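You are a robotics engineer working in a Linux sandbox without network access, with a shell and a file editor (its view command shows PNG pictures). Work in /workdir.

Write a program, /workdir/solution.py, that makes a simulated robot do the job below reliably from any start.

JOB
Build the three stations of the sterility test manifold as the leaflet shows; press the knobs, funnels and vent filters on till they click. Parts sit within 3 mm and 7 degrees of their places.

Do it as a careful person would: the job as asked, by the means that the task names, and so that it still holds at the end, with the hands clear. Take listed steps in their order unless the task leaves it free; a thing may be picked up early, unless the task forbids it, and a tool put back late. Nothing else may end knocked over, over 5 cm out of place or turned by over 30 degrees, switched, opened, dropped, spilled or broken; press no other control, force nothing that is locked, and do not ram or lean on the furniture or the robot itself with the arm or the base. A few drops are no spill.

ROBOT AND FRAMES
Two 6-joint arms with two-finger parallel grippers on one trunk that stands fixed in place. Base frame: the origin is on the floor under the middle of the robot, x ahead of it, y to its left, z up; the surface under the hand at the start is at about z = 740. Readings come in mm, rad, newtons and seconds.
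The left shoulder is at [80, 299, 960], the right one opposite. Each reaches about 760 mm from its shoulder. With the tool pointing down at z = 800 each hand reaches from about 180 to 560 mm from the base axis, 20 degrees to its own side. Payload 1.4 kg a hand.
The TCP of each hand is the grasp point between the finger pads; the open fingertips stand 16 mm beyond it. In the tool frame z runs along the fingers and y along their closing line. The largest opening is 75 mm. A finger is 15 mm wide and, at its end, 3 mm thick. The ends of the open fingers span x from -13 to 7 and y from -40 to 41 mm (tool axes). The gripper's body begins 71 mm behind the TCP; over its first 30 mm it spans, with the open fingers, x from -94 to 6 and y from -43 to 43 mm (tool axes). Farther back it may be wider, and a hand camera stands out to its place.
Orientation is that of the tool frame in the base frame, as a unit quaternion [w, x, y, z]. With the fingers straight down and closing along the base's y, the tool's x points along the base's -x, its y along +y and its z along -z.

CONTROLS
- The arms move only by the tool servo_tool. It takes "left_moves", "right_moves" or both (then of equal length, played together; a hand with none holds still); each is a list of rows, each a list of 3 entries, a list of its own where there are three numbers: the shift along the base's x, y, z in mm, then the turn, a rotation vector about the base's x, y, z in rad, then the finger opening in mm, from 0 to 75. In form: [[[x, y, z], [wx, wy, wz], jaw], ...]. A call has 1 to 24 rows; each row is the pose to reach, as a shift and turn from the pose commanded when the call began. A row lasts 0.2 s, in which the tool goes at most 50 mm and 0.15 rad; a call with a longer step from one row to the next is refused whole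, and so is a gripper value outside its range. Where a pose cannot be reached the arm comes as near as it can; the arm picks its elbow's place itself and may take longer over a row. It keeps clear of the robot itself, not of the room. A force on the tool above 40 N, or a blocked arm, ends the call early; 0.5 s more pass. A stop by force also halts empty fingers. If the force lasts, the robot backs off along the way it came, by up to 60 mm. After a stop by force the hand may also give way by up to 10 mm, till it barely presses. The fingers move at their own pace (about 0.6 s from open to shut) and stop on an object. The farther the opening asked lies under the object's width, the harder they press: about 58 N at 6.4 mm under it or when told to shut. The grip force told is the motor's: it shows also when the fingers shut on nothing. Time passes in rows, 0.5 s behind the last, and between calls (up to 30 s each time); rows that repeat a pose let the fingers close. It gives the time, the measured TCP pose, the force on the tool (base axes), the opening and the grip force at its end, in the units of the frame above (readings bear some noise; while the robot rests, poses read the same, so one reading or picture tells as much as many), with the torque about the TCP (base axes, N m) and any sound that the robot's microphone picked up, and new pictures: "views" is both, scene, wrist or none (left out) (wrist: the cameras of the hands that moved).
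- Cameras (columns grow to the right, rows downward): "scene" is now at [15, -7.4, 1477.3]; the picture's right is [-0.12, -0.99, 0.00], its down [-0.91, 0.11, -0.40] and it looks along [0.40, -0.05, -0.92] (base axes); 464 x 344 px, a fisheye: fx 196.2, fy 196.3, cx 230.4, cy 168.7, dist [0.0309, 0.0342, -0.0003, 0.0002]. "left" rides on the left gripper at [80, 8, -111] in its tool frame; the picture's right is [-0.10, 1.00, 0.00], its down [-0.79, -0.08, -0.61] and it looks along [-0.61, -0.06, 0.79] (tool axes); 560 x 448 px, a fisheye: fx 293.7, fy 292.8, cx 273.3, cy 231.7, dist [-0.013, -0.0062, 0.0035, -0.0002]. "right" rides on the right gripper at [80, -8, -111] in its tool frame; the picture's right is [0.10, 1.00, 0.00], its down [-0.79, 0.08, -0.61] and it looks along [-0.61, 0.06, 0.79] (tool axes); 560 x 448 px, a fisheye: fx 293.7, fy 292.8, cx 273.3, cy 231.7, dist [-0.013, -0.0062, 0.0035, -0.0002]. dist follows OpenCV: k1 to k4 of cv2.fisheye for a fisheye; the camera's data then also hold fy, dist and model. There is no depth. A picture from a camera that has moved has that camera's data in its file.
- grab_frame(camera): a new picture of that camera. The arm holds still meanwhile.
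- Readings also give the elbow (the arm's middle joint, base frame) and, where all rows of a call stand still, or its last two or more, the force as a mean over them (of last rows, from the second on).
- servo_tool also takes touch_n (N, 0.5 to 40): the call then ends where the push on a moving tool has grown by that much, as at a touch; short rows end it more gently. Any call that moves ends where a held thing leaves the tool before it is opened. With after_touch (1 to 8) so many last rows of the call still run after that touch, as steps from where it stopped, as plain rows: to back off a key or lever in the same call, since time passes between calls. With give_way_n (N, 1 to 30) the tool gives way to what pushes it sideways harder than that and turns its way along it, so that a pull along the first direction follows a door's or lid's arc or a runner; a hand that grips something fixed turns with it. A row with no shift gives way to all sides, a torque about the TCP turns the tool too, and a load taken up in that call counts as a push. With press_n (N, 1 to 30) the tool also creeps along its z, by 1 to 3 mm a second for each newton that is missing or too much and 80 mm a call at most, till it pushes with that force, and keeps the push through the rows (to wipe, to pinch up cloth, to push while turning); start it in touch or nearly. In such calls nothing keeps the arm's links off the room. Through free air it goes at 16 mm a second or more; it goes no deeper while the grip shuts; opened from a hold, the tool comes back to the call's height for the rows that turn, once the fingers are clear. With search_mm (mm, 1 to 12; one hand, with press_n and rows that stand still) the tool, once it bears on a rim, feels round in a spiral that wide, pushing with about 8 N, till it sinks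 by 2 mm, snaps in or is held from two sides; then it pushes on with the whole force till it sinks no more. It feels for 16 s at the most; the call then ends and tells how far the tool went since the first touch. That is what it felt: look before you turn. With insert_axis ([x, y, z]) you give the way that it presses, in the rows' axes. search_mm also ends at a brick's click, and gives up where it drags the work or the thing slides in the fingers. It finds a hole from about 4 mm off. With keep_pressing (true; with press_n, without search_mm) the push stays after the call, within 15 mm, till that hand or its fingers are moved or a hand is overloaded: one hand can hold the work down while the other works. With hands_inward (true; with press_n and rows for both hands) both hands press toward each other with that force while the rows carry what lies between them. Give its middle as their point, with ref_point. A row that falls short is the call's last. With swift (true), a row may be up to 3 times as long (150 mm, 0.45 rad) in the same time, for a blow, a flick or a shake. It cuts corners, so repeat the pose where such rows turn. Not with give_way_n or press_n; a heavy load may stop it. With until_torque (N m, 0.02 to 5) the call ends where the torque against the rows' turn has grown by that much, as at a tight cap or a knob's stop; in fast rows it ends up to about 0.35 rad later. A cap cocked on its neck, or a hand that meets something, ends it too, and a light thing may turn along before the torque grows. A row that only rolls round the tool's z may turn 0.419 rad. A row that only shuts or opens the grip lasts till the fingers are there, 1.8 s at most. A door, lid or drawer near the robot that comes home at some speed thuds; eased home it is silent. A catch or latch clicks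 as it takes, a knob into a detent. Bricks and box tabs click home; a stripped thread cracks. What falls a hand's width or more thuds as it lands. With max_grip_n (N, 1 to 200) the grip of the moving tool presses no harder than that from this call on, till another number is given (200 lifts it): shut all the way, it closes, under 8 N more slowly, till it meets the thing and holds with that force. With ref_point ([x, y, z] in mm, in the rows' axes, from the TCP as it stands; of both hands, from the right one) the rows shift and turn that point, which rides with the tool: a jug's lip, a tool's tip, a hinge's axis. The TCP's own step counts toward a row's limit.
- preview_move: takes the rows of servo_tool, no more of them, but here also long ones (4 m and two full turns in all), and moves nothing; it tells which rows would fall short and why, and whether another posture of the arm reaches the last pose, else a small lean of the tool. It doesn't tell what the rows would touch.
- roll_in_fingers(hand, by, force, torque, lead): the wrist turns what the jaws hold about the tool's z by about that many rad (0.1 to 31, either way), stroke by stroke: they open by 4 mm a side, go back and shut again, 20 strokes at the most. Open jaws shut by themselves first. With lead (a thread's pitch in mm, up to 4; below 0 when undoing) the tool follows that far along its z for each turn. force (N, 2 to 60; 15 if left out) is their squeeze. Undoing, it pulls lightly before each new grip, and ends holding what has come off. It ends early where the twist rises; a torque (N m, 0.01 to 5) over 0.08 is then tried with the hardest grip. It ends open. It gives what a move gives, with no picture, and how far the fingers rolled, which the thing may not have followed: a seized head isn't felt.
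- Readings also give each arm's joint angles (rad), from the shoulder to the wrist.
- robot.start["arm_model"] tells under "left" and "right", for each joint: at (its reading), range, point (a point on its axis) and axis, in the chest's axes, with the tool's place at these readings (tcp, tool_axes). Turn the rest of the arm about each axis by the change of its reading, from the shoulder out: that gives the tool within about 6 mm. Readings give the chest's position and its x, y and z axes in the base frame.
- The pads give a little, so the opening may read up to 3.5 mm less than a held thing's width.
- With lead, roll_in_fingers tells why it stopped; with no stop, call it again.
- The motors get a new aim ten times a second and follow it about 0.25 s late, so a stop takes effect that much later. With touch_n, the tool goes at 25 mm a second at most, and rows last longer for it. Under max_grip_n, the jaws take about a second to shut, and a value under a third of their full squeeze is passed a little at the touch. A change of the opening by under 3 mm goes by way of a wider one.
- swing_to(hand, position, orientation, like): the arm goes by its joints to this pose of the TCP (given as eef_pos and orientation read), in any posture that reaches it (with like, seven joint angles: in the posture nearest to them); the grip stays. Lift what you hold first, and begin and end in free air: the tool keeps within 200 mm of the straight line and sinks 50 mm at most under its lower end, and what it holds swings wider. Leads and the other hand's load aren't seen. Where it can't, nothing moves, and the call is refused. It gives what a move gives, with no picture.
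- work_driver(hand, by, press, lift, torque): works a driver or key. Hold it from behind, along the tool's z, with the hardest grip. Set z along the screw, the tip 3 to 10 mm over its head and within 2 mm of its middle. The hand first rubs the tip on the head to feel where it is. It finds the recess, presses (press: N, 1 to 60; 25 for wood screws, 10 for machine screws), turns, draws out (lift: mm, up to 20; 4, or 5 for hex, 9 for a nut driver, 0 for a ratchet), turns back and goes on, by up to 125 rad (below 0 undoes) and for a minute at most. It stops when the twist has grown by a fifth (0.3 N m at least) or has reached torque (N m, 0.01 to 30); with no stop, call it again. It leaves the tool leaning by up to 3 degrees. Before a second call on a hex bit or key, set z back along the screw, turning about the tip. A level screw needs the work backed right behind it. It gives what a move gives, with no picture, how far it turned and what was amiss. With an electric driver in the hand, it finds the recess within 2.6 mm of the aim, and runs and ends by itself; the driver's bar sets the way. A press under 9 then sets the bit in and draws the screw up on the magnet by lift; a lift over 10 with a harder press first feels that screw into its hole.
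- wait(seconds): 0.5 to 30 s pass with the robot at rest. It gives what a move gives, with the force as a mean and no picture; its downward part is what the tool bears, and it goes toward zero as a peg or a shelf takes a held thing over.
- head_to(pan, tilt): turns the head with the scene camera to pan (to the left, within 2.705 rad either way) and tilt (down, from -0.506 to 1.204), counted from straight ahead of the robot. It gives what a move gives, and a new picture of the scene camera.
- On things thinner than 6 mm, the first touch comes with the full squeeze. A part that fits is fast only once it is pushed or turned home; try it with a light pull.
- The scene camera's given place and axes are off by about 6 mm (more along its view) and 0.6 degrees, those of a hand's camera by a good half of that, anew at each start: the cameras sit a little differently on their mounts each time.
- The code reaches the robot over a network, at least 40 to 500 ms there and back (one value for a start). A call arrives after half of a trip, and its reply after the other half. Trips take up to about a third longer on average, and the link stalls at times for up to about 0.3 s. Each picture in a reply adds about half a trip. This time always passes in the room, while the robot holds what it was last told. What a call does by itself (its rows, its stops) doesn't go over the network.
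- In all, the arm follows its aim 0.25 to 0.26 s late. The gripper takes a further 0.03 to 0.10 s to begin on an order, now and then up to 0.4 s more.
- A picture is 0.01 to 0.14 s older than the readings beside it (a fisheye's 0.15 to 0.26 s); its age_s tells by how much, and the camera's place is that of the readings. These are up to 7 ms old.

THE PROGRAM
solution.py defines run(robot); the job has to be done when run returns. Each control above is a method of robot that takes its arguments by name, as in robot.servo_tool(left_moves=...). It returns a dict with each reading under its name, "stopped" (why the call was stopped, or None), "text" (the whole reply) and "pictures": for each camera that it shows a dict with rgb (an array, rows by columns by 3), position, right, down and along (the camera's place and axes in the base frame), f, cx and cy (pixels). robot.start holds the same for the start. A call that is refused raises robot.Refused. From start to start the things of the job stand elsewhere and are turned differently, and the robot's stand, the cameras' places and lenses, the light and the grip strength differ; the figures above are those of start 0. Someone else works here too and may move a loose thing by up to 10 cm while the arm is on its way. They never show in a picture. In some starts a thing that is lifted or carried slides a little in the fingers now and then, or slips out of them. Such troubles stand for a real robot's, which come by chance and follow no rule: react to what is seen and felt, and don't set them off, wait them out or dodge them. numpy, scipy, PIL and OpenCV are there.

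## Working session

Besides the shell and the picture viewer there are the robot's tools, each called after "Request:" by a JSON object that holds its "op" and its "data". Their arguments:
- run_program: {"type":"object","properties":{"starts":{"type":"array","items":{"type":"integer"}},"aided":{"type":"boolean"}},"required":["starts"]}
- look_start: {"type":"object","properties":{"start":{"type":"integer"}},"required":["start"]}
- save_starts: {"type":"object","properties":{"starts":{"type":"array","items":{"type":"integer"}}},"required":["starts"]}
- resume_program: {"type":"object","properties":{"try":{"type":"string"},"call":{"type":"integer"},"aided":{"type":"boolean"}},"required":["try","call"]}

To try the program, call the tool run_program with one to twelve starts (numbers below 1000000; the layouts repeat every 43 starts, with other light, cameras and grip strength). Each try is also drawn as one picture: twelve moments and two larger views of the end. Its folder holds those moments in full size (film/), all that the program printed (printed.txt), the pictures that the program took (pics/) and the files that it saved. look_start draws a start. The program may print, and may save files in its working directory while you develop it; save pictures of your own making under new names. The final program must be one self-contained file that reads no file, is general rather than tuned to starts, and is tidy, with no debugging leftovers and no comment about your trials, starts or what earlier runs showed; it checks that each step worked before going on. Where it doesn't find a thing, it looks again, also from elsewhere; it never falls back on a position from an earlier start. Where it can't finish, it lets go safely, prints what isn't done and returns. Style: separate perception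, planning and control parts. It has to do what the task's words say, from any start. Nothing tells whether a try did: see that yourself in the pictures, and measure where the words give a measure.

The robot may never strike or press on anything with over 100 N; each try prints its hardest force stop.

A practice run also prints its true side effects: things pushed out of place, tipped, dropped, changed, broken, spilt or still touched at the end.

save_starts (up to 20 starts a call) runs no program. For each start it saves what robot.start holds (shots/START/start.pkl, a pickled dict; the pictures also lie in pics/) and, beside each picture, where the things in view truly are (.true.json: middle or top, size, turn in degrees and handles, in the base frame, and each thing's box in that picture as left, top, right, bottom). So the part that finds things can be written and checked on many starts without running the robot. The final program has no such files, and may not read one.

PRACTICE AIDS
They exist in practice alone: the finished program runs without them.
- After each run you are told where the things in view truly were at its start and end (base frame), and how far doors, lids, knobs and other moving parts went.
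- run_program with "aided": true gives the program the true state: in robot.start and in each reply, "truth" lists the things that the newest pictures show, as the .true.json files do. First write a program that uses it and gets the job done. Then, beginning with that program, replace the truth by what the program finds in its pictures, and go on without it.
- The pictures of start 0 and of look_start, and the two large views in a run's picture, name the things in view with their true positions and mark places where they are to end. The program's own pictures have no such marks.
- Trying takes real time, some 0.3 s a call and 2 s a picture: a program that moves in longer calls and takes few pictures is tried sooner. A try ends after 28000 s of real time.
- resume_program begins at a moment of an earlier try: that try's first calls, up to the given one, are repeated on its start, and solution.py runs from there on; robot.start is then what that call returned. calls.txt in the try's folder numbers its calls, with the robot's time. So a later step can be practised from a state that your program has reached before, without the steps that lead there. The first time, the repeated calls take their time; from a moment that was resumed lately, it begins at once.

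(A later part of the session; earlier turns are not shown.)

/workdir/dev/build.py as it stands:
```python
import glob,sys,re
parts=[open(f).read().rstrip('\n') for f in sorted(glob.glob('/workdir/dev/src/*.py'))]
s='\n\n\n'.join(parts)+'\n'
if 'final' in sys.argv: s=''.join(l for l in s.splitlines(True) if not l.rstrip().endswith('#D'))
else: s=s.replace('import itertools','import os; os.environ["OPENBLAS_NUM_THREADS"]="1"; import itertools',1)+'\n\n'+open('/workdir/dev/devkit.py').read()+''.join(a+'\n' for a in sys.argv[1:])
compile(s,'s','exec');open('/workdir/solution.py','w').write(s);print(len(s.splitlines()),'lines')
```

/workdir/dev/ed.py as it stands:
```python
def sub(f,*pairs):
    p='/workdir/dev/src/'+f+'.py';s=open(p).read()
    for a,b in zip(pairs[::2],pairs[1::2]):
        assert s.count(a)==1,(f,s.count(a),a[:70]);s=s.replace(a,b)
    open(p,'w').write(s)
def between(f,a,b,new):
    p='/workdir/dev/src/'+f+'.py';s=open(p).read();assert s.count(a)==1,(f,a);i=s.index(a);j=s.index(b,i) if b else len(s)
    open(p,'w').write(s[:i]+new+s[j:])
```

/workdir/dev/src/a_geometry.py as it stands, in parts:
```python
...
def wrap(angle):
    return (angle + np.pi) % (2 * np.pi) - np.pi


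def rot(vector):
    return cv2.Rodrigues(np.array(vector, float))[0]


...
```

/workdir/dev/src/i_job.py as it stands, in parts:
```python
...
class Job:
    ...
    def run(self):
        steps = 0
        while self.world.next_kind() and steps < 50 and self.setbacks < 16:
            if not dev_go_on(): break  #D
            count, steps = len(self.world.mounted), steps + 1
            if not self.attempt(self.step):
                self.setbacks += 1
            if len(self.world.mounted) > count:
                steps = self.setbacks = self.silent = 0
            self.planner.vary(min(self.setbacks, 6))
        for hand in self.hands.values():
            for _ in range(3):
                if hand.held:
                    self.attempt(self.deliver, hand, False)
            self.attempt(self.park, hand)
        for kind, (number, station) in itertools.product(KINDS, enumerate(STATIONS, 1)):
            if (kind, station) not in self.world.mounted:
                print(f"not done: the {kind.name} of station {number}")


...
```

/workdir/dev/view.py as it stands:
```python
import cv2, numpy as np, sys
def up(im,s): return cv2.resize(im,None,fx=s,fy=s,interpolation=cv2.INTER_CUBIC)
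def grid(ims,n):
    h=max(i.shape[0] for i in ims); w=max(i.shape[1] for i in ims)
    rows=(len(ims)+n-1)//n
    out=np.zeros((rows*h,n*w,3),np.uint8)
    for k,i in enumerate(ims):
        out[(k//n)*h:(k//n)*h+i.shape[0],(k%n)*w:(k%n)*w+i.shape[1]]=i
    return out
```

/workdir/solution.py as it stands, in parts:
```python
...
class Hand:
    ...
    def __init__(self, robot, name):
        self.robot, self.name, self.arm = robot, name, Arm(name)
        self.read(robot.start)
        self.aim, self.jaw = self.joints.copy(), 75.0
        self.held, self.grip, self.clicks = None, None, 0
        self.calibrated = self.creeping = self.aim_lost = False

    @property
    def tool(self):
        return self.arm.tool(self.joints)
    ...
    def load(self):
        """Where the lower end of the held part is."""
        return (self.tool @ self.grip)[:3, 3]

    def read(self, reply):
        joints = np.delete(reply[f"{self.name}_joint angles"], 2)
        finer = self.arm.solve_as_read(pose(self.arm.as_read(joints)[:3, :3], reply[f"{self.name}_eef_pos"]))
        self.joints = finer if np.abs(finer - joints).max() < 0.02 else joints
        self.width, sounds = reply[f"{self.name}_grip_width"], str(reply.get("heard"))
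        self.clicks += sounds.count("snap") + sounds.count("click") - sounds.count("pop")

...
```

```bash
cd /workdir/dev; cat lib.py d4.py; (python3 p1.py 17 6 1 4 8 12 > /tmp/pa.txt 2>&1 &) ; python3 p1.py 15 16 18 20 23 27; sleep 20; cat /tmp/pa.txt
```

```text
import glob,os
os.environ['OPENBLAS_NUM_THREADS']='1'
for _f in sorted(glob.glob('/workdir/dev/src/*.py')):
    exec(compile(open(_f).read(),_f,'exec'))
exec(open('/workdir/dev/devkit.py').read())
from view import up, grid
np.set_printoptions(precision=2,suppress=True,linewidth=220)
def snaps(run):
    L=pickle.load(open(f'/workdir/runs/{run}/log.pkl','rb'))
    return [dict(d,cam=list(d['pictures'])[0],P=list(d['pictures'].values())[0]) for k,d in L if k=='snap']
def draw(view,bodies,s=2,flip=True,crop=None,others=None,size=None,gamma=1):
    im=up((255*(view.rgb[:,:,::-1]/255.)**gamma).astype(np.uint8),s);allp=[]
    for b in bodies:
        o=Outline(view,b,bodies if others is None else others)
        if not len(o): continue
        o.find_edges(3);m,w=o.misses(0.8);allp.append(o.pixels)
        for p,k in zip(o.pixels,w):
            cv2.circle(im,tuple(np.round(((p+.5)*s-.5)*16).astype(int)),12 if s<5 else 20,(0,255,0) if k>.5 else (0,0,255),-1,cv2.LINE_AA,4)
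    if crop is not None and allp:
        p=np.vstack(allp) if crop=='all' else allp[0];c=(p.max(0)+p.min(0))/2*s;r=int(((p.max(0)-p.min(0)).max()/2+8)*s)
        im=cv2.getRectSubPix(im,(2*r,2*r),tuple(map(float,c)))
    if size: im=cv2.resize(im,(size,size*im.shape[0]//im.shape[1]),interpolation=cv2.INTER_AREA)
    return im[::-1,::-1].copy() if flip else im
def label(im,t): return cv2.putText(im,str(t),(4,16),0,.5,(0,255,255),1,cv2.LINE_AA)
def readlog(run):
    out=[]
    with open(f'/workdir/runs/{run}/log.pkl','rb') as f:
        while True:
            try: out.append(pickle.load(f))
            except Exception: return out
_PICS={}
def picmap(run):
    if run not in _PICS:
        fs=sorted([f for f in glob.glob(f'/workdir/runs/{run}/pics/*.png') if '/000_' not in f],key=lambda f:int(os.path.basename(f).split('_')[0]))
        _PICS[run]=dict(zip([r[1] for r in readlog(run) if r[0]=='call' and r[2] in ('grab_frame','head_to')],fs))
    return _PICS[run]
def load_pic(run,n):
    f=picmap(run)[n];P=json.load(open(f[:-4]+'.json'));P['rgb']=cv2.imread(f)[:,:,::-1];return P
def load_view(run,n):
    v=View(load_pic(run,n));v.number=n;return v
SHAPES={**{k.name:k.shape for k in KINDS},'manifold':MANIFOLD,**{n+' board':b for n,b in BOARDS.items()}}
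def restore(run,r):
    v=load_view(run,r['pic']);v.pose=r['cam']
    v.screens=[Body(SHAPES[n] if n!='?' else gripper_shapes(SIDE[r['hand']],r['width'])[1],p) for n,p in r['screens']]
    return v,[Body(SHAPES[n],p) for n,p in r['bodies'] if n!='?'],[Body(SHAPES[n],p) for n,p in r['others'] if n!='?']
SV=[1,4,6,8,12,15,16,17,18,20,23,27]
def all_truth(run):
    T=[]
    for r in readlog(run):
        if r[0]=='call':
            for t in r[4].get('truth',[]): T=[o for o in T if o['name']!=t['name'] or norm(np.subtract(o['centre'],t['centre']))>15]+[t]
    return T
KN={k.name:k for k in KINDS}
def make_world(state):
    A,B,S,P,*M=state;arms={n:Arm(n) for n in SIDE};w=World(list(arms.values()))
    for a,x in zip(w.arms,A): a.errors,a.camera=x
    for b,p in zip(w.landmarks,B): b.pose=p
    w.scenery=[Body(Shape(hulls=h) if k else LEAFLET,p) for k,(h,p) in enumerate(S)];w.loose=[Part(KN[n],p) for n,p in P];w.mounted=[(KN[n],s) for n,s in (M[0] if M else [])]
    return w,arms
__name__='x';exec(open('d2.py').read())
def gcentre(p): return p.place+p.axis*p.kind.shape.tubes[:,3].max()/2
_fp=find_parts
def find_parts(V,kind,tilts,w,h=()):
    t0=time.time();F=_fp(V,kind,tilts,w);out=[];off=[t for t in T if t['name']=='filter manifold'][0]['centre']-w.manifold.place-[0,0,26]
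    for p in F[:4]:
        d=min([(norm(t['centre']-gcentre(p)-off),t['tilt']) for t in T if t['name']==kind.name],default=(99,0));alt=max([e for sc,e,q in DEV['judged'] if norm(p.centre-q.centre)<20 and angle_between(p.axis,q.axis)>25*DEG],default=0)
        if p.score<.5 or alt>.85*p.evidence or (d[0]<25 and (d[0]>5 or abs(d[1]-p.tilt/DEG)>7)) or p is F[-1] and len(F)>3:
            out.append(f"#{F.index(p)} s{p.score:.2f} e{p.evidence:.1f}/{alt:.1f} t{p.tilt/DEG:.0f}"+(f"({d[1]}) d{d[0]:.0f}" if d[0]<25 else f" ?{p.centre[:2].round()}"))
    if out or len(F)<3: print(f'  {kind.name[-6:]} n{len(F)}',' | '.join(out))
    return F
def save_world(w,f): pickle.dump(([(a.errors,a.camera) for a in w.arms],[b.pose for b in w.landmarks],[(b.shape.hulls,b.pose) for b in w.scenery],[(p.kind.name,p.pose) for p in w.loose]),open(f,'wb'))
for s in map(int,sys.argv[1:]):
    run=f'010_start{s}';T=all_truth(run);t0=time.time();print('start',s)
    sc=load_view(run,list(picmap(run))[0]);arms={n:Arm(n) for n in SIDE};w=World(list(arms.values()));assert w.take_overview(sc,.41)
    V=survey_views(run,arms)
    for v in V[::6]:
        a=v.arm;v.pose=a.camera;Fit(v,spread(3,.3*DEG),[v],[Body(gripper_shapes(a.side,v.width)[0],pose())]).search();a.camera=v.pose
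    for v in V: v.screens=[Body(gripper_shapes(v.arm.side,v.width)[1],inv(v.arm.camera))];v.pose=v.arm.tool(v.joints)@v.arm.camera
    w.take_survey(V,False);save_world(w,f'/tmp/world{s}.pkl');print('  time',round(time.time()-t0),'cloths',len(w.scenery)-1,'leaflet',w.scenery[0].place-w.boards[1].place-pickle.load(open('gba.pkl','rb'))[s][1][3][1][:3,3]+pickle.load(open('gba.pkl','rb'))[s][1][2][1][:3,3])
start 15: start 17: Traceback (most recent call last):
  File "/workdir/dev/p1.py", line 25, in <module>
    t0=time.time();print('start',s,end=': ');simulate(make_world(pickle.load(open(f'/tmp/world{s}.pkl','rb')))[0]);print(round(time.time()-t0),'s')
                                             ~~~~~~~~^^^^^^^^^^^^^^^^^^^^^^^^^^^^^^^^^^^^^^^^^^^^^^^^^^^^^^^^^^^^^
  File "/workdir/dev/p1.py", line 10, in simulate
    parts=[p for p in w.loose if p.kind is kind];c=P.picking(parts,w.arms) if parts else Choice()
                                                   ~~~~~~~~~^^^^^^^^^^^^^^
  File "/workdir/dev/src/g_plan.py", line 195, in picking
    costs, poses = self.best_sides(arm, part, grasps, part, near)
                   ~~~~~~~~~~~~~~~^^^^^^^^^^^^^^^^^^^^^^^^^^^^^^^
  File "/workdir/dev/src/g_plan.py", line 162, in best_sides
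    costs = rate_poses(arm, poses, opening_for(part.kind), self.obstacles(without), raised)
  File "/workdir/dev/src/g_plan.py", line 81, in rate_poses
    gaps = clearance(backed_off(poses[alive], distance), balls[group], obstacles)
  File "/workdir/dev/src/g_plan.py", line 43, in clearance
    near = np.flatnonzero(away - extent[group].max() < gaps)
                                 ~~~~~~~~~~~~~~~~~^^
    return umr_maximum(a, axis, None, out, keepdims, initial, where)
ValueError: zero-size array to reduction operation maximum which has no identityTraceback (most recent call last):
  File "/workdir/dev/p1.py", line 25, in <module>
    t0=time.time();print('start',s,end=': ');simulate(make_world(pickle.load(open(f'/tmp/world{s}.pkl','rb')))[0]);print(round(time.time()-t0),'s')
                                             ~~~~~~~~^^^^^^^^^^^^^^^^^^^^^^^^^^^^^^^^^^^^^^^^^^^^^^^^^^^^^^^^^^^^^
  File "/workdir/dev/p1.py", line 10, in simulate
    parts=[p for p in w.loose if p.kind is kind];c=P.picking(parts,w.arms) if parts else Choice()
                                                   ~~~~~~~~~^^^^^^^^^^^^^^
  File "/workdir/dev/src/g_plan.py", line 195, in picking
    costs, poses = self.best_sides(arm, part, grasps, part, near)
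                   ~~~~~~~~~~~~~~~^^^^^^^^^^^^^^^^^^^^^^^^^^^^^^^
  File "/workdir/dev/src/g_plan.py", line 162, in best_sides
    costs = rate_poses(arm, poses, opening_for(part.kind), self.obstacles(without), raised)
  File "/workdir/dev/src/g_plan.py", line 81, in rate_poses
    gaps = clearance(backed_off(poses[alive], distance), balls[group], obstacles)
  File "/workdir/dev/src/g_plan.py", line 43, in clearance
    near = np.flatnonzero(away - extent[group].max() < gaps)
                                 ~~~~~~~~~~~~~~~~~^^
    return umr_maximum(a, axis, None, out, keepdims, initial, where)
ValueError: zero-size array to reduction operation maximum which has no identity
```

```bash
cd /workdir/dev; cat > /tmp/e51.py <<'EOF'
from ed import *
sub('g_plan','extent[group].max() < gaps','extent[group].max(initial=-np.inf) < gaps')
sub('i_job','''                self.setbacks += 1
''','''                self.setbacks += 1
                self.world.stale |= self.setbacks % 4 == 0
''')
EOF
PYTHONPATH=. python3 /tmp/e51.py; python3 build.py; (python3 p1.py 17 6 1 4 8 12 > /tmp/pa.txt 2>&1 &) ; python3 p1.py 15 16 18 20 23 27; sleep 30; cat /tmp/pa.txt
```

```text
1761 lines
start 15: knL1 knL1 knL4(t3 s23>22) baL0 baL1 baR4 diR2 diL2 diL3 fuR0 fuR0 fuR0 liR1 liR2 liR4 veR2 veR2 veR5(t5 s11>7) 8 s
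start 16: knL1 knR1 knR2 baL0 baL1 baL6(t45 s24>23)STOP[325.  90.]t45 baL1 diL2 diL2 diL4 fuR0 fuR0 fuR1 liR2 liR2 liR3 veR2 veR3 veR6(t34 s12>23) 9 s
start 18: knR1 knL1 knL2 baL1 baR1 baL4 diR2 diL3 diL4(t1 s29>30) fuR0 fuR1 fuR1 liR2 liR2 liR3 veR2 veR3 veR4(t7 s37>30) 5 s
start 20: knR1 knR1 knL1 baL1 baL2 baL6(t3 s43>45) diR3 diL3 diL4(t1 s31>30) fuR0 fuR1 fuR1 liR2 liR2 liR3 veR3 veR3 veR6(t31 s6>30) 6 s
start 23: knL1 knL1 knL2 baL0 baL1 baL2 diL2 diL2 diL2 fuR0 fuR1 fuR4(t0 s22>23) liR2 liR2 liL3 veR3 veR3 veL5(t1 s8>7) 6 s
start 27: knL1 knL1 knL2 baL1 baL1 baL5(t1 s44>45) diL2 diL2 diL3 fuR1 fuR1 fuR4 liR2 liR3 liR7(t5 s12>7)STOP[295. -15.]t0 liL2 veR2 veR3 veR7(t3 s46>45) 12 s
start 17: knL1 knL1 knL1 baL1 baL1 baL19(t3 s58>55) diL3 diL3 diL12(t2 s45>48) fuL1 fuR1 fuL3 liR4 liR6(t0 s45>45) liR7(t0 s15>15)STOP[415.  30.]t0 liL2 veL2 veR4(t5 s33>38) veR8(t5 s49>45) 14 s
start 6: knL1 knR1 knR2 baL0 baL1 baL2 diR2 diL3 diL3 fuR0 fuR1 fuR4 liR2 liR2 liR2 veR2 veR4(t4 s19>15) veL5(t2 s14>15) 7 s
start 1: knR1 knR1 knL6(t3 s42>45) baL1 baL1 baL3 diL3 diR3 diL4 fuR0 fuR1 fuR1 liR2 liR2 liR3 veR2 veR3 veR4 5 s
start 4: knR1 knL1 knL4 baL0 baR1 baL1 diL2 diL3 diR4 fuR0 fuR1 fuR1 liR2 liR2 liL2 veR2 veR3 veR12(t35 s41>39)STOP[265.  -0.]t36 veR3 11 s
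start 8: knL1 knL1 knL1 baL0 baL0 baL1 diL2 diL2 diL3 fuR0 fuR1 fuR4 liR1 liR2 liR4 veR2 veR2 veR5(t34 s15>23) 8 s
start 12: knL1 knL1 knR22(t179 s52>38)STOP[ 340. -465.]t90 knR9(t90 s15>8)STOP[ 295. -195.]t67 knR4 baL0 baL1 baL2 diL2 diL3 diL6(t2 s35>38) fuR0 fuR2 fuR2 liR2 liR2 liR3 veR2 veL2 veR3 20 s
```

Request:
{"op": "run_program", "data": {"starts": [1,6,7,21,22,3,8,15]}}

```text
start 1: the program crashed; ended at 0 s after 0 calls; force stops 0; side effects: none; picture: runs/015_start1/film.png
truly, at the start (base frame, mm): filter manifold middle [507.0, -50.0, 766.0], turned 90.0 degrees; filter base middle [593.0, 359.0, 758.0], turned -171.0 degrees; membrane disc middle [290.0, 228.0, 747.0], turned 148.0 degrees; funnel lid middle [322.0, -178.0, 752.0], turned 78.0 degrees; filter base middle [449.0, 125.0, 764.0], turned -175.0 degrees; membrane disc middle [512.0, 409.0, 747.0], turned -164.0 degrees; funnel lid middle [296.0, -61.0, 752.0], turned -84.0 degrees; filter base middle [384.0, 400.0, 757.0], turned 65.0 degrees; membrane disc middle [416.0, 261.0, 753.0], turned 88.0 degrees; funnel lid middle [291.0, -386.0, 752.0], turned 174.0 degrees; valve knob middle [280.0, 103.0, 755.0], turned -39.0 degrees; filter funnel middle [635.0, -443.0, 774.0], turned 123.0 degrees; vent filter middle [304.0, -300.0, 752.0], turned -21.0 degrees; valve knob middle [335.0, 29.0, 755.0], turned 111.0 degrees; filter funnel middle [494.0, -344.0, 780.0], turned 28.0 degrees; vent filter middle [450.0, -265.0, 758.0], turned 35.0 degrees
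truly, at the end (base frame, mm): filter manifold middle [507.0, -50.0, 766.0], turned 90.0 degrees; filter base middle [593.0, 359.0, 758.0], turned -171.0 degrees; membrane disc middle [290.0, 228.0, 747.0], turned 148.0 degrees; funnel lid middle [322.0, -178.0, 752.0], turned 78.0 degrees; filter base middle [449.0, 125.0, 764.0], turned -175.0 degrees; membrane disc middle [512.0, 409.0, 747.0], turned -164.0 degrees; funnel lid middle [296.0, -61.0, 752.0], turned -84.0 degrees; filter base middle [384.0, 400.0, 757.0], turned 65.0 degrees; membrane disc middle [416.0, 261.0, 753.0], turned 88.0 degrees; funnel lid middle [291.0, -386.0, 752.0], turned 174.0 degrees; valve knob middle [280.0, 103.0, 755.0], turned -39.0 degrees; filter funnel middle [635.0, -443.0, 774.0], turned 123.0 degrees; vent filter middle [304.0, -300.0, 752.0], turned -21.0 degrees; valve knob middle [335.0, 29.0, 755.0], turned 111.0 degrees; filter funnel middle [494.0, -344.0, 780.0], turned 28.0 degrees; vent filter middle [450.0, -265.0, 758.0], turned 35.0 degrees
Traceback (most recent call last):
  File "solution.py", line 1705, in run
    Job(robot).run()
    ~~~^^^^^^^
  File "solution.py", line 1428, in __init__
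    self.hands = {name: Hand(robot, name) for name in SIDE}
                        ~~~~^^^^^^^^^^^^^
  File "solution.py", line 1284, in __init__
    self.read(robot.start)
    ~~~~~~~~~^^^^^^^^^^^^^
  File "solution.py", line 1303, in read
    self.clicks += sounds.count("snap") + sounds.count("click") - sounds.count("pop")
    ^^^^^^^^^^^
AttributeError: 'Hand' object has no attribute 'clicks'

start 6: the program crashed; ended at 0 s after 0 calls; force stops 0; side effects: none; picture: runs/015_start6/film.png
truly, at the start (base frame, mm): filter manifold middle [417.0, -56.0, 766.0], turned -82.0 degrees; filter base middle [509.0, 354.0, 758.0], turned 117.0 degrees; membrane disc middle [261.0, 363.0, 750.0], turned 96.0 degrees; funnel lid middle [317.0, -251.0, 759.0], turned 122.0 degrees; filter base middle [464.0, 259.0, 765.0], turned -77.0 degrees; membrane disc middle [492.0, 122.0, 751.0], turned 114.0 degrees; funnel lid middle [408.0, -374.0, 758.0], turned 1.0 degrees; filter base middle [382.0, 379.0, 757.0], turned 164.0 degrees; membrane disc middle [285.0, -24.0, 747.0], turned 19.0 degrees; funnel lid middle [417.0, -509.0, 752.0], turned 132.0 degrees; valve knob middle [558.0, 247.0, 755.0], turned -125.0 degrees; filter funnel middle [196.0, -290.0, 774.0], turned -138.0 degrees; vent filter middle [201.0, -394.0, 752.0], turned -97.0 degrees; valve knob middle [196.0, 150.0, 755.0], turned 169.0 degrees; filter funnel middle [209.0, -470.0, 774.0], turned -15.0 degrees; vent filter middle [267.0, -166.0, 752.0], turned -177.0 degrees
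truly, at the end (base frame, mm): filter manifold middle [417.0, -56.0, 766.0], turned -82.0 degrees; filter base middle [509.0, 354.0, 758.0], turned 117.0 degrees; membrane disc middle [261.0, 363.0, 750.0], turned 96.0 degrees; funnel lid middle [317.0, -251.0, 759.0], turned 122.0 degrees; filter base middle [464.0, 259.0, 765.0], turned -77.0 degrees; membrane disc middle [492.0, 122.0, 751.0], turned 114.0 degrees; funnel lid middle [408.0, -374.0, 758.0], turned 1.0 degrees; filter base middle [382.0, 379.0, 757.0], turned 164.0 degrees; membrane disc middle [285.0, -24.0, 747.0], turned 19.0 degrees; funnel lid middle [417.0, -509.0, 752.0], turned 132.0 degrees; valve knob middle [558.0, 247.0, 755.0], turned -125.0 degrees; filter funnel middle [196.0, -290.0, 774.0], turned -138.0 degrees; vent filter middle [201.0, -394.0, 752.0], turned -97.0 degrees; valve knob middle [196.0, 150.0, 755.0], turned 169.0 degrees; filter funnel middle [209.0, -470.0, 774.0], turned -15.0 degrees; vent filter middle [267.0, -166.0, 752.0], turned -177.0 degrees
Traceback (most recent call last):
  File "solution.py", line 1705, in run
    Job(robot).run()
    ~~~^^^^^^^
  File "solution.py", line 1428, in __init__
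    self.hands = {name: Hand(robot, name) for name in SIDE}
                        ~~~~^^^^^^^^^^^^^
  File "solution.py", line 1284, in __init__
    self.read(robot.start)
    ~~~~~~~~~^^^^^^^^^^^^^
  File "solution.py", line 1303, in read
    self.clicks += sounds.count("snap") + sounds.count("click") - sounds.count("pop")
    ^^^^^^^^^^^
AttributeError: 'Hand' object has no attribute 'clicks'

start 7: the program crashed; ended at 0 s after 0 calls; force stops 0; side effects: none; picture: runs/015_start7/film.png
truly, at the start (base frame, mm): filter manifold middle [459.0, -87.0, 766.0], turned 36.0 degrees; filter base middle [700.0, 311.0, 758.0], turned 75.0 degrees; membrane disc middle [361.0, 372.0, 747.0], turned -148.0 degrees; funnel lid middle [478.0, -256.0, 758.0], turned -8.0 degrees; filter base middle [524.0, 257.0, 764.0], turned -112.0 degrees; membrane disc middle [481.0, 139.0, 753.0], turned 16.0 degrees; funnel lid middle [505.0, -409.0, 758.0], turned -77.0 degrees; filter base middle [620.0, 91.0, 765.0], turned 13.0 degrees; membrane disc middle [379.0, 266.0, 752.0], turned 25.0 degrees; funnel lid middle [494.0, -552.0, 752.0], turned 137.0 degrees; valve knob middle [659.0, 221.0, 755.0], turned -29.0 degrees; filter funnel middle [355.0, -452.0, 777.0], turned 74.0 degrees; vent filter middle [691.0, -494.0, 752.0], turned 42.0 degrees; valve knob middle [344.0, 93.0, 755.0], turned -168.0 degrees; filter funnel middle [646.0, -275.0, 778.0], turned 178.0 degrees; vent filter middle [612.0, -604.0, 752.0], turned 77.0 degrees
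truly, at the end (base frame, mm): filter manifold middle [459.0, -87.0, 766.0], turned 36.0 degrees; filter base middle [700.0, 311.0, 758.0], turned 75.0 degrees; membrane disc middle [361.0, 372.0, 747.0], turned -148.0 degrees; funnel lid middle [478.0, -256.0, 758.0], turned -8.0 degrees; filter base middle [524.0, 257.0, 764.0], turned -112.0 degrees; membrane disc middle [481.0, 139.0, 753.0], turned 16.0 degrees; funnel lid middle [505.0, -409.0, 758.0], turned -77.0 degrees; filter base middle [620.0, 91.0, 765.0], turned 13.0 degrees; membrane disc middle [379.0, 266.0, 752.0], turned 25.0 degrees; funnel lid middle [494.0, -552.0, 752.0], turned 137.0 degrees; valve knob middle [659.0, 221.0, 755.0], turned -29.0 degrees; filter funnel middle [355.0, -452.0, 777.0], turned 74.0 degrees; vent filter middle [691.0, -494.0, 752.0], turned 42.0 degrees; valve knob middle [344.0, 93.0, 755.0], turned -168.0 degrees; filter funnel middle [646.0, -275.0, 778.0], turned 178.0 degrees; vent filter middle [612.0, -604.0, 752.0], turned 77.0 degrees
Traceback (most recent call last):
  File "solution.py", line 1705, in run
    Job(robot).run()
    ~~~^^^^^^^
  File "solution.py", line 1428, in __init__
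    self.hands = {name: Hand(robot, name) for name in SIDE}
                        ~~~~^^^^^^^^^^^^^
  File "solution.py", line 1284, in __init__
    self.read(robot.start)
    ~~~~~~~~~^^^^^^^^^^^^^
  File "solution.py", line 1303, in read
    self.clicks += sounds.count("snap") + sounds.count("click") - sounds.count("pop")
    ^^^^^^^^^^^
AttributeError: 'Hand' object has no attribute 'clicks'

start 21: the program crashed; ended at 0 s after 0 calls; force stops 0; side effects: none; picture: runs/015_start21/film.png
truly, at the start (base frame, mm): filter manifold middle [481.0, 55.0, 766.0], turned -87.0 degrees; filter base middle [319.0, 112.0, 758.0], turned 86.0 degrees; membrane disc middle [449.0, 537.0, 747.0], turned 143.0 degrees; funnel lid middle [458.0, -175.0, 758.0], turned -52.0 degrees; filter base middle [353.0, 399.0, 764.0], turned -85.0 degrees; membrane disc middle [449.0, 234.0, 753.0], turned 63.0 degrees; funnel lid middle [453.0, -292.0, 758.0], turned -94.0 degrees; filter base middle [621.0, 514.0, 758.0], turned -56.0 degrees; membrane disc middle [742.0, 398.0, 747.0], turned 63.0 degrees; funnel lid middle [353.0, -227.0, 759.0], turned -175.0 degrees; valve knob middle [294.0, 391.0, 755.0], turned 82.0 degrees; filter funnel middle [591.0, -139.0, 779.0], turned 28.0 degrees; vent filter middle [590.0, 84.0, 752.0], turned -94.0 degrees; valve knob middle [290.0, 500.0, 755.0], turned -131.0 degrees; filter funnel middle [354.0, -65.0, 774.0], turned -4.0 degrees; vent filter middle [334.0, 18.0, 752.0], turned 162.0 degrees
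truly, at the end (base frame, mm): filter manifold middle [481.0, 55.0, 766.0], turned -87.0 degrees; filter base middle [319.0, 112.0, 758.0], turned 86.0 degrees; membrane disc middle [449.0, 537.0, 747.0], turned 143.0 degrees; funnel lid middle [458.0, -175.0, 758.0], turned -52.0 degrees; filter base middle [353.0, 399.0, 764.0], turned -85.0 degrees; membrane disc middle [449.0, 234.0, 753.0], turned 63.0 degrees; funnel lid middle [453.0, -292.0, 758.0], turned -94.0 degrees; filter base middle [621.0, 514.0, 758.0], turned -56.0 degrees; membrane disc middle [742.0, 398.0, 747.0], turned 63.0 degrees; funnel lid middle [353.0, -227.0, 759.0], turned -175.0 degrees; valve knob middle [294.0, 391.0, 755.0], turned 82.0 degrees; filter funnel middle [591.0, -139.0, 779.0], turned 28.0 degrees; vent filter middle [590.0, 84.0, 752.0], turned -94.0 degrees; valve knob middle [290.0, 500.0, 755.0], turned -131.0 degrees; filter funnel middle [354.0, -65.0, 774.0], turned -4.0 degrees; vent filter middle [334.0, 18.0, 752.0], turned 162.0 degrees
Traceback (most recent call last):
  File "solution.py", line 1705, in run
    Job(robot).run()
    ~~~^^^^^^^
  File "solution.py", line 1428, in __init__
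    self.hands = {name: Hand(robot, name) for name in SIDE}
                        ~~~~^^^^^^^^^^^^^
  File "solution.py", line 1284, in __init__
    self.read(robot.start)
    ~~~~~~~~~^^^^^^^^^^^^^
  File "solution.py", line 1303, in read
    self.clicks += sounds.count("snap") + sounds.count("click") - sounds.count("pop")
    ^^^^^^^^^^^
AttributeError: 'Hand' object has no attribute 'clicks'

start 22: the program crashed; ended at 0 s after 0 calls; force stops 0; side effects: none; picture: runs/015_start22/film.png
truly, at the start (base frame, mm): filter manifold middle [548.0, 12.0, 766.0], turned -88.0 degrees; filter base middle [529.0, 463.0, 758.0], turned 130.0 degrees; membrane disc middle [618.0, 330.0, 753.0], turned -177.0 degrees; funnel lid middle [422.0, -79.0, 752.0], turned 173.0 degrees; filter base middle [348.0, 410.0, 758.0], turned 50.0 degrees; membrane disc middle [553.0, 267.0, 753.0], turned 159.0 degrees; funnel lid middle [368.0, -242.0, 756.0], turned 169.0 degrees; filter base middle [416.0, 40.0, 758.0], turned -127.0 degrees; membrane disc middle [359.0, 228.0, 747.0], turned -139.0 degrees; funnel lid middle [348.0, -346.0, 752.0], turned 135.0 degrees; valve knob middle [533.0, 200.0, 761.0], turned -18.0 degrees; filter funnel middle [685.0, -261.0, 774.0], turned -89.0 degrees; vent filter middle [523.0, -272.0, 758.0], turned 34.0 degrees; valve knob middle [725.0, 314.0, 755.0], turned 156.0 degrees; filter funnel middle [671.0, -423.0, 774.0], turned -104.0 degrees; vent filter middle [476.0, -465.0, 752.0], turned 42.0 degrees
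truly, at the end (base frame, mm): filter manifold middle [548.0, 12.0, 766.0], turned -88.0 degrees; filter base middle [529.0, 463.0, 758.0], turned 130.0 degrees; membrane disc middle [618.0, 330.0, 753.0], turned -177.0 degrees; funnel lid middle [422.0, -79.0, 752.0], turned 173.0 degrees; filter base middle [348.0, 410.0, 758.0], turned 50.0 degrees; membrane disc middle [553.0, 267.0, 753.0], turned 159.0 degrees; funnel lid middle [368.0, -242.0, 756.0], turned 169.0 degrees; filter base middle [416.0, 40.0, 758.0], turned -127.0 degrees; membrane disc middle [359.0, 228.0, 747.0], turned -139.0 degrees; funnel lid middle [348.0, -346.0, 752.0], turned 135.0 degrees; valve knob middle [533.0, 200.0, 761.0], turned -18.0 degrees; filter funnel middle [685.0, -261.0, 774.0], turned -89.0 degrees; vent filter middle [523.0, -272.0, 758.0], turned 34.0 degrees; valve knob middle [725.0, 314.0, 755.0], turned 156.0 degrees; filter funnel middle [671.0, -423.0, 774.0], turned -104.0 degrees; vent filter middle [476.0, -465.0, 752.0], turned 42.0 degrees
Traceback (most recent call last):
  File "solution.py", line 1705, in run
    Job(robot).run()
    ~~~^^^^^^^
  File "solution.py", line 1428, in __init__
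    self.hands = {name: Hand(robot, name) for name in SIDE}
                        ~~~~^^^^^^^^^^^^^
  File "solution.py", line 1284, in __init__
    self.read(robot.start)
    ~~~~~~~~~^^^^^^^^^^^^^
  File "solution.py", line 1303, in read
    self.clicks += sounds.count("snap") + sounds.count("click") - sounds.count("pop")
    ^^^^^^^^^^^
AttributeError: 'Hand' object has no attribute 'clicks'

start 3: the program crashed; ended at 0 s after 0 calls; force stops 0; side effects: none; picture: runs/015_start3/film.png
truly, at the start (base frame, mm): filter manifold middle [397.0, -51.0, 766.0], turned -81.0 degrees; filter base middle [215.0, 410.0, 758.0], turned 123.0 degrees; membrane disc middle [188.0, 293.0, 747.0], turned -49.0 degrees; funnel lid middle [279.0, -372.0, 758.0], turned 62.0 degrees; filter base middle [401.0, 222.0, 764.0], turned -16.0 degrees; membrane disc middle [273.0, 90.0, 747.0], turned 95.0 degrees; funnel lid middle [360.0, -330.0, 758.0], turned -90.0 degrees; filter base middle [431.0, 400.0, 758.0], turned -118.0 degrees; membrane disc middle [195.0, -26.0, 747.0], turned -137.0 degrees; funnel lid middle [323.0, -532.0, 752.0], turned 131.0 degrees; valve knob middle [259.0, 276.0, 761.0], turned 41.0 degrees; filter funnel middle [267.0, -144.0, 774.0], turned -177.0 degrees; vent filter middle [263.0, 6.0, 752.0], turned -19.0 degrees; valve knob middle [195.0, 199.0, 755.0], turned -71.0 degrees; filter funnel middle [500.0, -325.0, 778.0], turned -113.0 degrees; vent filter middle [463.0, -495.0, 752.0], turned 60.0 degrees
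truly, at the end (base frame, mm): filter manifold middle [397.0, -51.0, 766.0], turned -81.0 degrees; filter base middle [215.0, 410.0, 758.0], turned 123.0 degrees; membrane disc middle [188.0, 293.0, 747.0], turned -49.0 degrees; funnel lid middle [279.0, -372.0, 758.0], turned 62.0 degrees; filter base middle [401.0, 222.0, 764.0], turned -16.0 degrees; membrane disc middle [273.0, 90.0, 747.0], turned 95.0 degrees; funnel lid middle [360.0, -330.0, 758.0], turned -90.0 degrees; filter base middle [431.0, 400.0, 758.0], turned -118.0 degrees; membrane disc middle [195.0, -26.0, 747.0], turned -137.0 degrees; funnel lid middle [323.0, -532.0, 752.0], turned 131.0 degrees; valve knob middle [259.0, 276.0, 761.0], turned 41.0 degrees; filter funnel middle [267.0, -144.0, 774.0], turned -177.0 degrees; vent filter middle [263.0, 6.0, 752.0], turned -19.0 degrees; valve knob middle [195.0, 199.0, 755.0], turned -71.0 degrees; filter funnel middle [500.0, -325.0, 778.0], turned -113.0 degrees; vent filter middle [463.0, -495.0, 752.0], turned 60.0 degrees
Traceback (most recent call last):
  File "solution.py", line 1705, in run
    Job(robot).run()
    ~~~^^^^^^^
  File "solution.py", line 1428, in __init__
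    self.hands = {name: Hand(robot, name) for name in SIDE}
                        ~~~~^^^^^^^^^^^^^
  File "solution.py", line 1284, in __init__
    self.read(robot.start)
    ~~~~~~~~~^^^^^^^^^^^^^
  File "solution.py", line 1303, in read
    self.clicks += sounds.count("snap") + sounds.count("click") - sounds.count("pop")
    ^^^^^^^^^^^
AttributeError: 'Hand' object has no attribute 'clicks'

start 8: the program crashed; ended at 0 s after 0 calls; force stops 0; side effects: none; picture: runs/015_start8/film.png
truly, at the start (base frame, mm): filter manifold middle [305.0, 10.0, 766.0], turned 18.0 degrees; filter base middle [494.0, 407.0, 758.0], turned 172.0 degrees; membrane disc middle [252.0, 268.0, 753.0], turned 26.0 degrees; funnel lid middle [309.0, -259.0, 759.0], turned -150.0 degrees; filter base middle [414.0, 282.0, 765.0], turned -55.0 degrees; membrane disc middle [307.0, 465.0, 747.0], turned 43.0 degrees; funnel lid middle [196.0, -218.0, 752.0], turned -97.0 degrees; filter base middle [497.0, 7.0, 758.0], turned 174.0 degrees; membrane disc middle [331.0, 285.0, 753.0], turned 21.0 degrees; funnel lid middle [405.0, -312.0, 758.0], turned 60.0 degrees; valve knob middle [392.0, 142.0, 755.0], turned -60.0 degrees; filter funnel middle [474.0, -200.0, 780.0], turned -63.0 degrees; vent filter middle [446.0, -418.0, 751.0], turned -5.0 degrees; valve knob middle [501.0, 114.0, 755.0], turned -43.0 degrees; filter funnel middle [203.0, -307.0, 774.0], turned -56.0 degrees; valve knob middle [509.0, 304.0, 755.0], turned -88.0 degrees
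truly, at the end (base frame, mm): filter manifold middle [305.0, 10.0, 766.0], turned 18.0 degrees; filter base middle [494.0, 407.0, 758.0], turned 172.0 degrees; membrane disc middle [252.0, 268.0, 753.0], turned 26.0 degrees; funnel lid middle [309.0, -259.0, 759.0], turned -150.0 degrees; filter base middle [414.0, 282.0, 765.0], turned -55.0 degrees; membrane disc middle [307.0, 465.0, 747.0], turned 43.0 degrees; funnel lid middle [196.0, -218.0, 752.0], turned -97.0 degrees; filter base middle [497.0, 7.0, 758.0], turned 174.0 degrees; membrane disc middle [331.0, 285.0, 753.0], turned 21.0 degrees; funnel lid middle [405.0, -312.0, 758.0], turned 60.0 degrees; valve knob middle [392.0, 142.0, 755.0], turned -60.0 degrees; filter funnel middle [474.0, -200.0, 780.0], turned -63.0 degrees; vent filter middle [446.0, -418.0, 751.0], turned -5.0 degrees; valve knob middle [501.0, 114.0, 755.0], turned -43.0 degrees; filter funnel middle [203.0, -307.0, 774.0], turned -56.0 degrees; valve knob middle [509.0, 304.0, 755.0], turned -88.0 degrees
Traceback (most recent call last):
  File "solution.py", line 1705, in run
    Job(robot).run()
    ~~~^^^^^^^
  File "solution.py", line 1428, in __init__
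    self.hands = {name: Hand(robot, name) for name in SIDE}
                        ~~~~^^^^^^^^^^^^^
  File "solution.py", line 1284, in __init__
    self.read(robot.start)
    ~~~~~~~~~^^^^^^^^^^^^^
  File "solution.py", line 1303, in read
    self.clicks += sounds.count("snap") + sounds.count("click") - sounds.count("pop")
    ^^^^^^^^^^^
AttributeError: 'Hand' object has no attribute 'clicks'

start 15: the program crashed; ended at 0 s after 0 calls; force stops 0; side effects: none; picture: runs/015_start15/film.png
truly, at the start (base frame, mm): filter manifold middle [260.0, -41.0, 766.0], turned -101.0 degrees; filter base middle [328.0, 181.0, 764.0], turned -110.0 degrees; membrane disc middle [342.0, 275.0, 753.0], turned 31.0 degrees; funnel lid middle [446.0, -523.0, 752.0], turned -30.0 degrees; filter base middle [498.0, 239.0, 758.0], turned -96.0 degrees; membrane disc middle [488.0, 14.0, 747.0], turned -53.0 degrees; funnel lid middle [189.0, -381.0, 752.0], turned 101.0 degrees; filter base middle [217.0, 135.0, 757.0], turned 22.0 degrees; membrane disc middle [450.0, -67.0, 747.0], turned -23.0 degrees; funnel lid middle [360.0, -415.0, 758.0], turned -90.0 degrees; valve knob middle [405.0, 89.0, 755.0], turned -34.0 degrees; filter funnel middle [294.0, -542.0, 774.0], turned 27.0 degrees; vent filter middle [392.0, 5.0, 752.0], turned -165.0 degrees; valve knob middle [192.0, 303.0, 755.0], turned -73.0 degrees; filter funnel middle [452.0, -263.0, 780.0], turned 76.0 degrees; vent filter middle [190.0, -254.0, 752.0], turned 31.0 degrees
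truly, at the end (base frame, mm): filter manifold middle [260.0, -41.0, 766.0], turned -101.0 degrees; filter base middle [328.0, 181.0, 764.0], turned -110.0 degrees; membrane disc middle [342.0, 275.0, 753.0], turned 31.0 degrees; funnel lid middle [446.0, -523.0, 752.0], turned -30.0 degrees; filter base middle [498.0, 239.0, 758.0], turned -96.0 degrees; membrane disc middle [488.0, 14.0, 747.0], turned -53.0 degrees; funnel lid middle [189.0, -381.0, 752.0], turned 101.0 degrees; filter base middle [217.0, 135.0, 757.0], turned 22.0 degrees; membrane disc middle [450.0, -67.0, 747.0], turned -23.0 degrees; funnel lid middle [360.0, -415.0, 758.0], turned -90.0 degrees; valve knob middle [405.0, 89.0, 755.0], turned -34.0 degrees; filter funnel middle [294.0, -542.0, 774.0], turned 27.0 degrees; vent filter middle [392.0, 5.0, 752.0], turned -165.0 degrees; valve knob middle [192.0, 303.0, 755.0], turned -73.0 degrees; filter funnel middle [452.0, -263.0, 780.0], turned 76.0 degrees; vent filter middle [190.0, -254.0, 752.0], turned 31.0 degrees
Traceback (most recent call last):
  File "solution.py", line 1705, in run
    Job(robot).run()
    ~~~^^^^^^^
  File "solution.py", line 1428, in __init__
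    self.hands = {name: Hand(robot, name) for name in SIDE}
                        ~~~~^^^^^^^^^^^^^
  File "solution.py", line 1284, in __init__
    self.read(robot.start)
    ~~~~~~~~~^^^^^^^^^^^^^
  File "solution.py", line 1303, in read
    self.clicks += sounds.count("snap") + sounds.count("click") - sounds.count("pop")
    ^^^^^^^^^^^
AttributeError: 'Hand' object has no attribute 'clicks'
```

```bash
cd /workdir/dev; cat > /tmp/e52.py <<'EOF'
from ed import *
sub('h_control','''        self.read(robot.start)
        self.aim, self.jaw = self.joints.copy(), 75.0
        self.held, self.grip, self.clicks = None, None, 0
        self.calibrated = self.creeping = self.aim_lost = False
''','''        self.held, self.grip, self.clicks = None, None, 0
        self.calibrated = self.creeping = self.aim_lost = False
        self.read(robot.start)
        self.aim, self.jaw = self.joints.copy(), 75.0
''')
EOF
PYTHONPATH=. python3 /tmp/e52.py; python3 build.py
cat > smoke.py <<'EOF'
# static name check + replay of a logged run
import ast,sys,builtins,pickle,glob,os,json,cv2,numpy as np,runpy,time
src=open('/workdir/solution.py').read();T=ast.parse(src)
stored=set(dir(builtins));attrs=set()
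for n in ast.walk(T):
    if isinstance(n,ast.Name) and not isinstance(n.ctx,ast.Load): stored.add(n.id)
    if isinstance(n,(ast.FunctionDef,ast.ClassDef)): stored.add(n.name)
    if isinstance(n,ast.arg): stored.add(n.arg)
    if isinstance(n,ast.alias): stored.add(n.asname or n.name)
    if isinstance(n,ast.Attribute) and not isinstance(n.ctx,ast.Load): attrs.add(n.attr)
used={n.id for n in ast.walk(T) if isinstance(n,ast.Name) and isinstance(n.ctx,ast.Load)};ua={n.attr for n in ast.walk(T) if isinstance(n,ast.Attribute) and isinstance(n.ctx,ast.Load)}
print('undefined',used-stored);print('unused',(stored|attrs)-used-ua-set(dir(builtins)))
print('odd attrs',ua-attrs-stored-set(sum([dir(o) for o in (np,np.ndarray,cv2,np.linalg,np.random,np.random.Generator,list,dict,str,set)],[])))
run=sys.argv[1] if len(sys.argv)>1 else '014_start16';N=int(sys.argv[2]) if len(sys.argv)>2 else 70
L=[]
with open(f'/workdir/runs/{run}/log.pkl','rb') as f:
    while len(L)<N:
        r=pickle.load(f)
        if r[0]=='call': L.append(r)
pics=iter(sorted([f for f in glob.glob(f'/workdir/runs/{run}/pics/*.png') if '/000_' not in f],key=lambda f:int(os.path.basename(f).split('_')[0])))
L=[(r[2],r[4],next(pics) if r[2] in ('grab_frame','head_to') else None) for r in L]
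class R:
    class Refused(Exception): pass
    start=pickle.load(open(f'/workdir/shots/{run.split("start")[1]}/start.pkl','rb'));k=0;last=None
    def __getattr__(s,n):
        def call(**kw):
            if s.k>=len(L)-15: print('replayed',s.k);sys.exit()
            if n in('grab_frame','head_to'):
                while not L[s.k][2]: s.k+=1
                f=L[s.k][2];P=json.load(open(f[:-4]+'.json'));P['rgb']=cv2.imread(f)[:,:,::-1];s.k+=1
                return dict(L[s.k-1][1],pictures={kw.get('camera','scene'):P})
            if not L[s.k][2]: s.last=L[s.k][1];s.k+=1
            return s.last
        return call
os.makedirs('/tmp/smoke',exist_ok=True);os.chdir('/tmp/smoke');runpy.run_path('/workdir/solution.py')['run'](R())
EOF
time python3 smoke.py 014_start16 85; tail -12 /tmp/smoke/dbg.txt | cut -c1-140
```

```text
1761 lines
undefined {'setback'}
unused {'_', 'json', 'wrap', 'DEV_COUNT', '__getattr__', 'truth_part', '__len__'}
odd attrs {'product', 'co_name', 'grab_frame', 'f_code', 'head_to', 'servo_tool', 'flush', 'process_time', '_getframe', 'environ', 'wait'}
replayed 70
[52 130s]   pressed 8 [-1.22 -0.45 -1.03] force [-0.   0.1 -7.4]
[56 135s] register manifold pic 56 score 0.54 n 697 surprise 3.7 [-1.34 -0.52 -0.94 -0.03  0.05 -0.14]
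[56 135s]   refit valve knob pic 56 score 0.66 like 1.00 n 172 tilt 1.2 [311.53 -73.91 770.85] [-0.32 -0.19  0.35  0.28  1.12 -0.  ]
[56 135s]   CHECK valve knob home True clicked 1
[56 135s] ===== fetch valve knob 1.2 right [282.43 186.53 739.37] [ 1.13  1.03  1.11  0.65  1.56 -0.09]
[61 149s] register left board pic 61 score 0.68 n 448 surprise 5.2 [ 2.71 -1.98 -1.1  -0.48  0.13  0.  ]
[61 149s]   refit valve knob pic 61 score 0.64 like 1.00 n 168 tilt 0.7 [280.7  186.51 739.88] [-1.73 -0.02  0.51  0.28  1.07 -0.01]
[61 149s]   replan valve knob 1.3 right [280.7  186.51 739.88] [ 1.13  1.02  1.11  0.65  1.54 -0.09]
[64 152s]   refit valve knob pic 64 score 0.60 like 1.00 n 167 tilt 1.3 [281.11 186.18 739.75] [ 0.41 -0.33 -0.12 -0.38  0.41 -0.  ]
[67 156s]   take miss [ 0.28 -0.52  0.7 ]
[68 157s]   closed 22.6 24.1
[69 159s] ===== deliver 0.6 0.0 [394.63 -92.25 770.5 ] [0.54 0.47 1.98 0.32 1.58 0.02] slant 23
real	0m44.606s
user	0m46.554s
sys	0m0.325s
```

```bash
cd /workdir/dev; cat > /tmp/e53.py <<'EOF'
from ed import *
between('a_geometry','def wrap(','def rot(','')
EOF
PYTHONPATH=. python3 /tmp/e53.py; python3 build.py
```

```text
1757 lines
```

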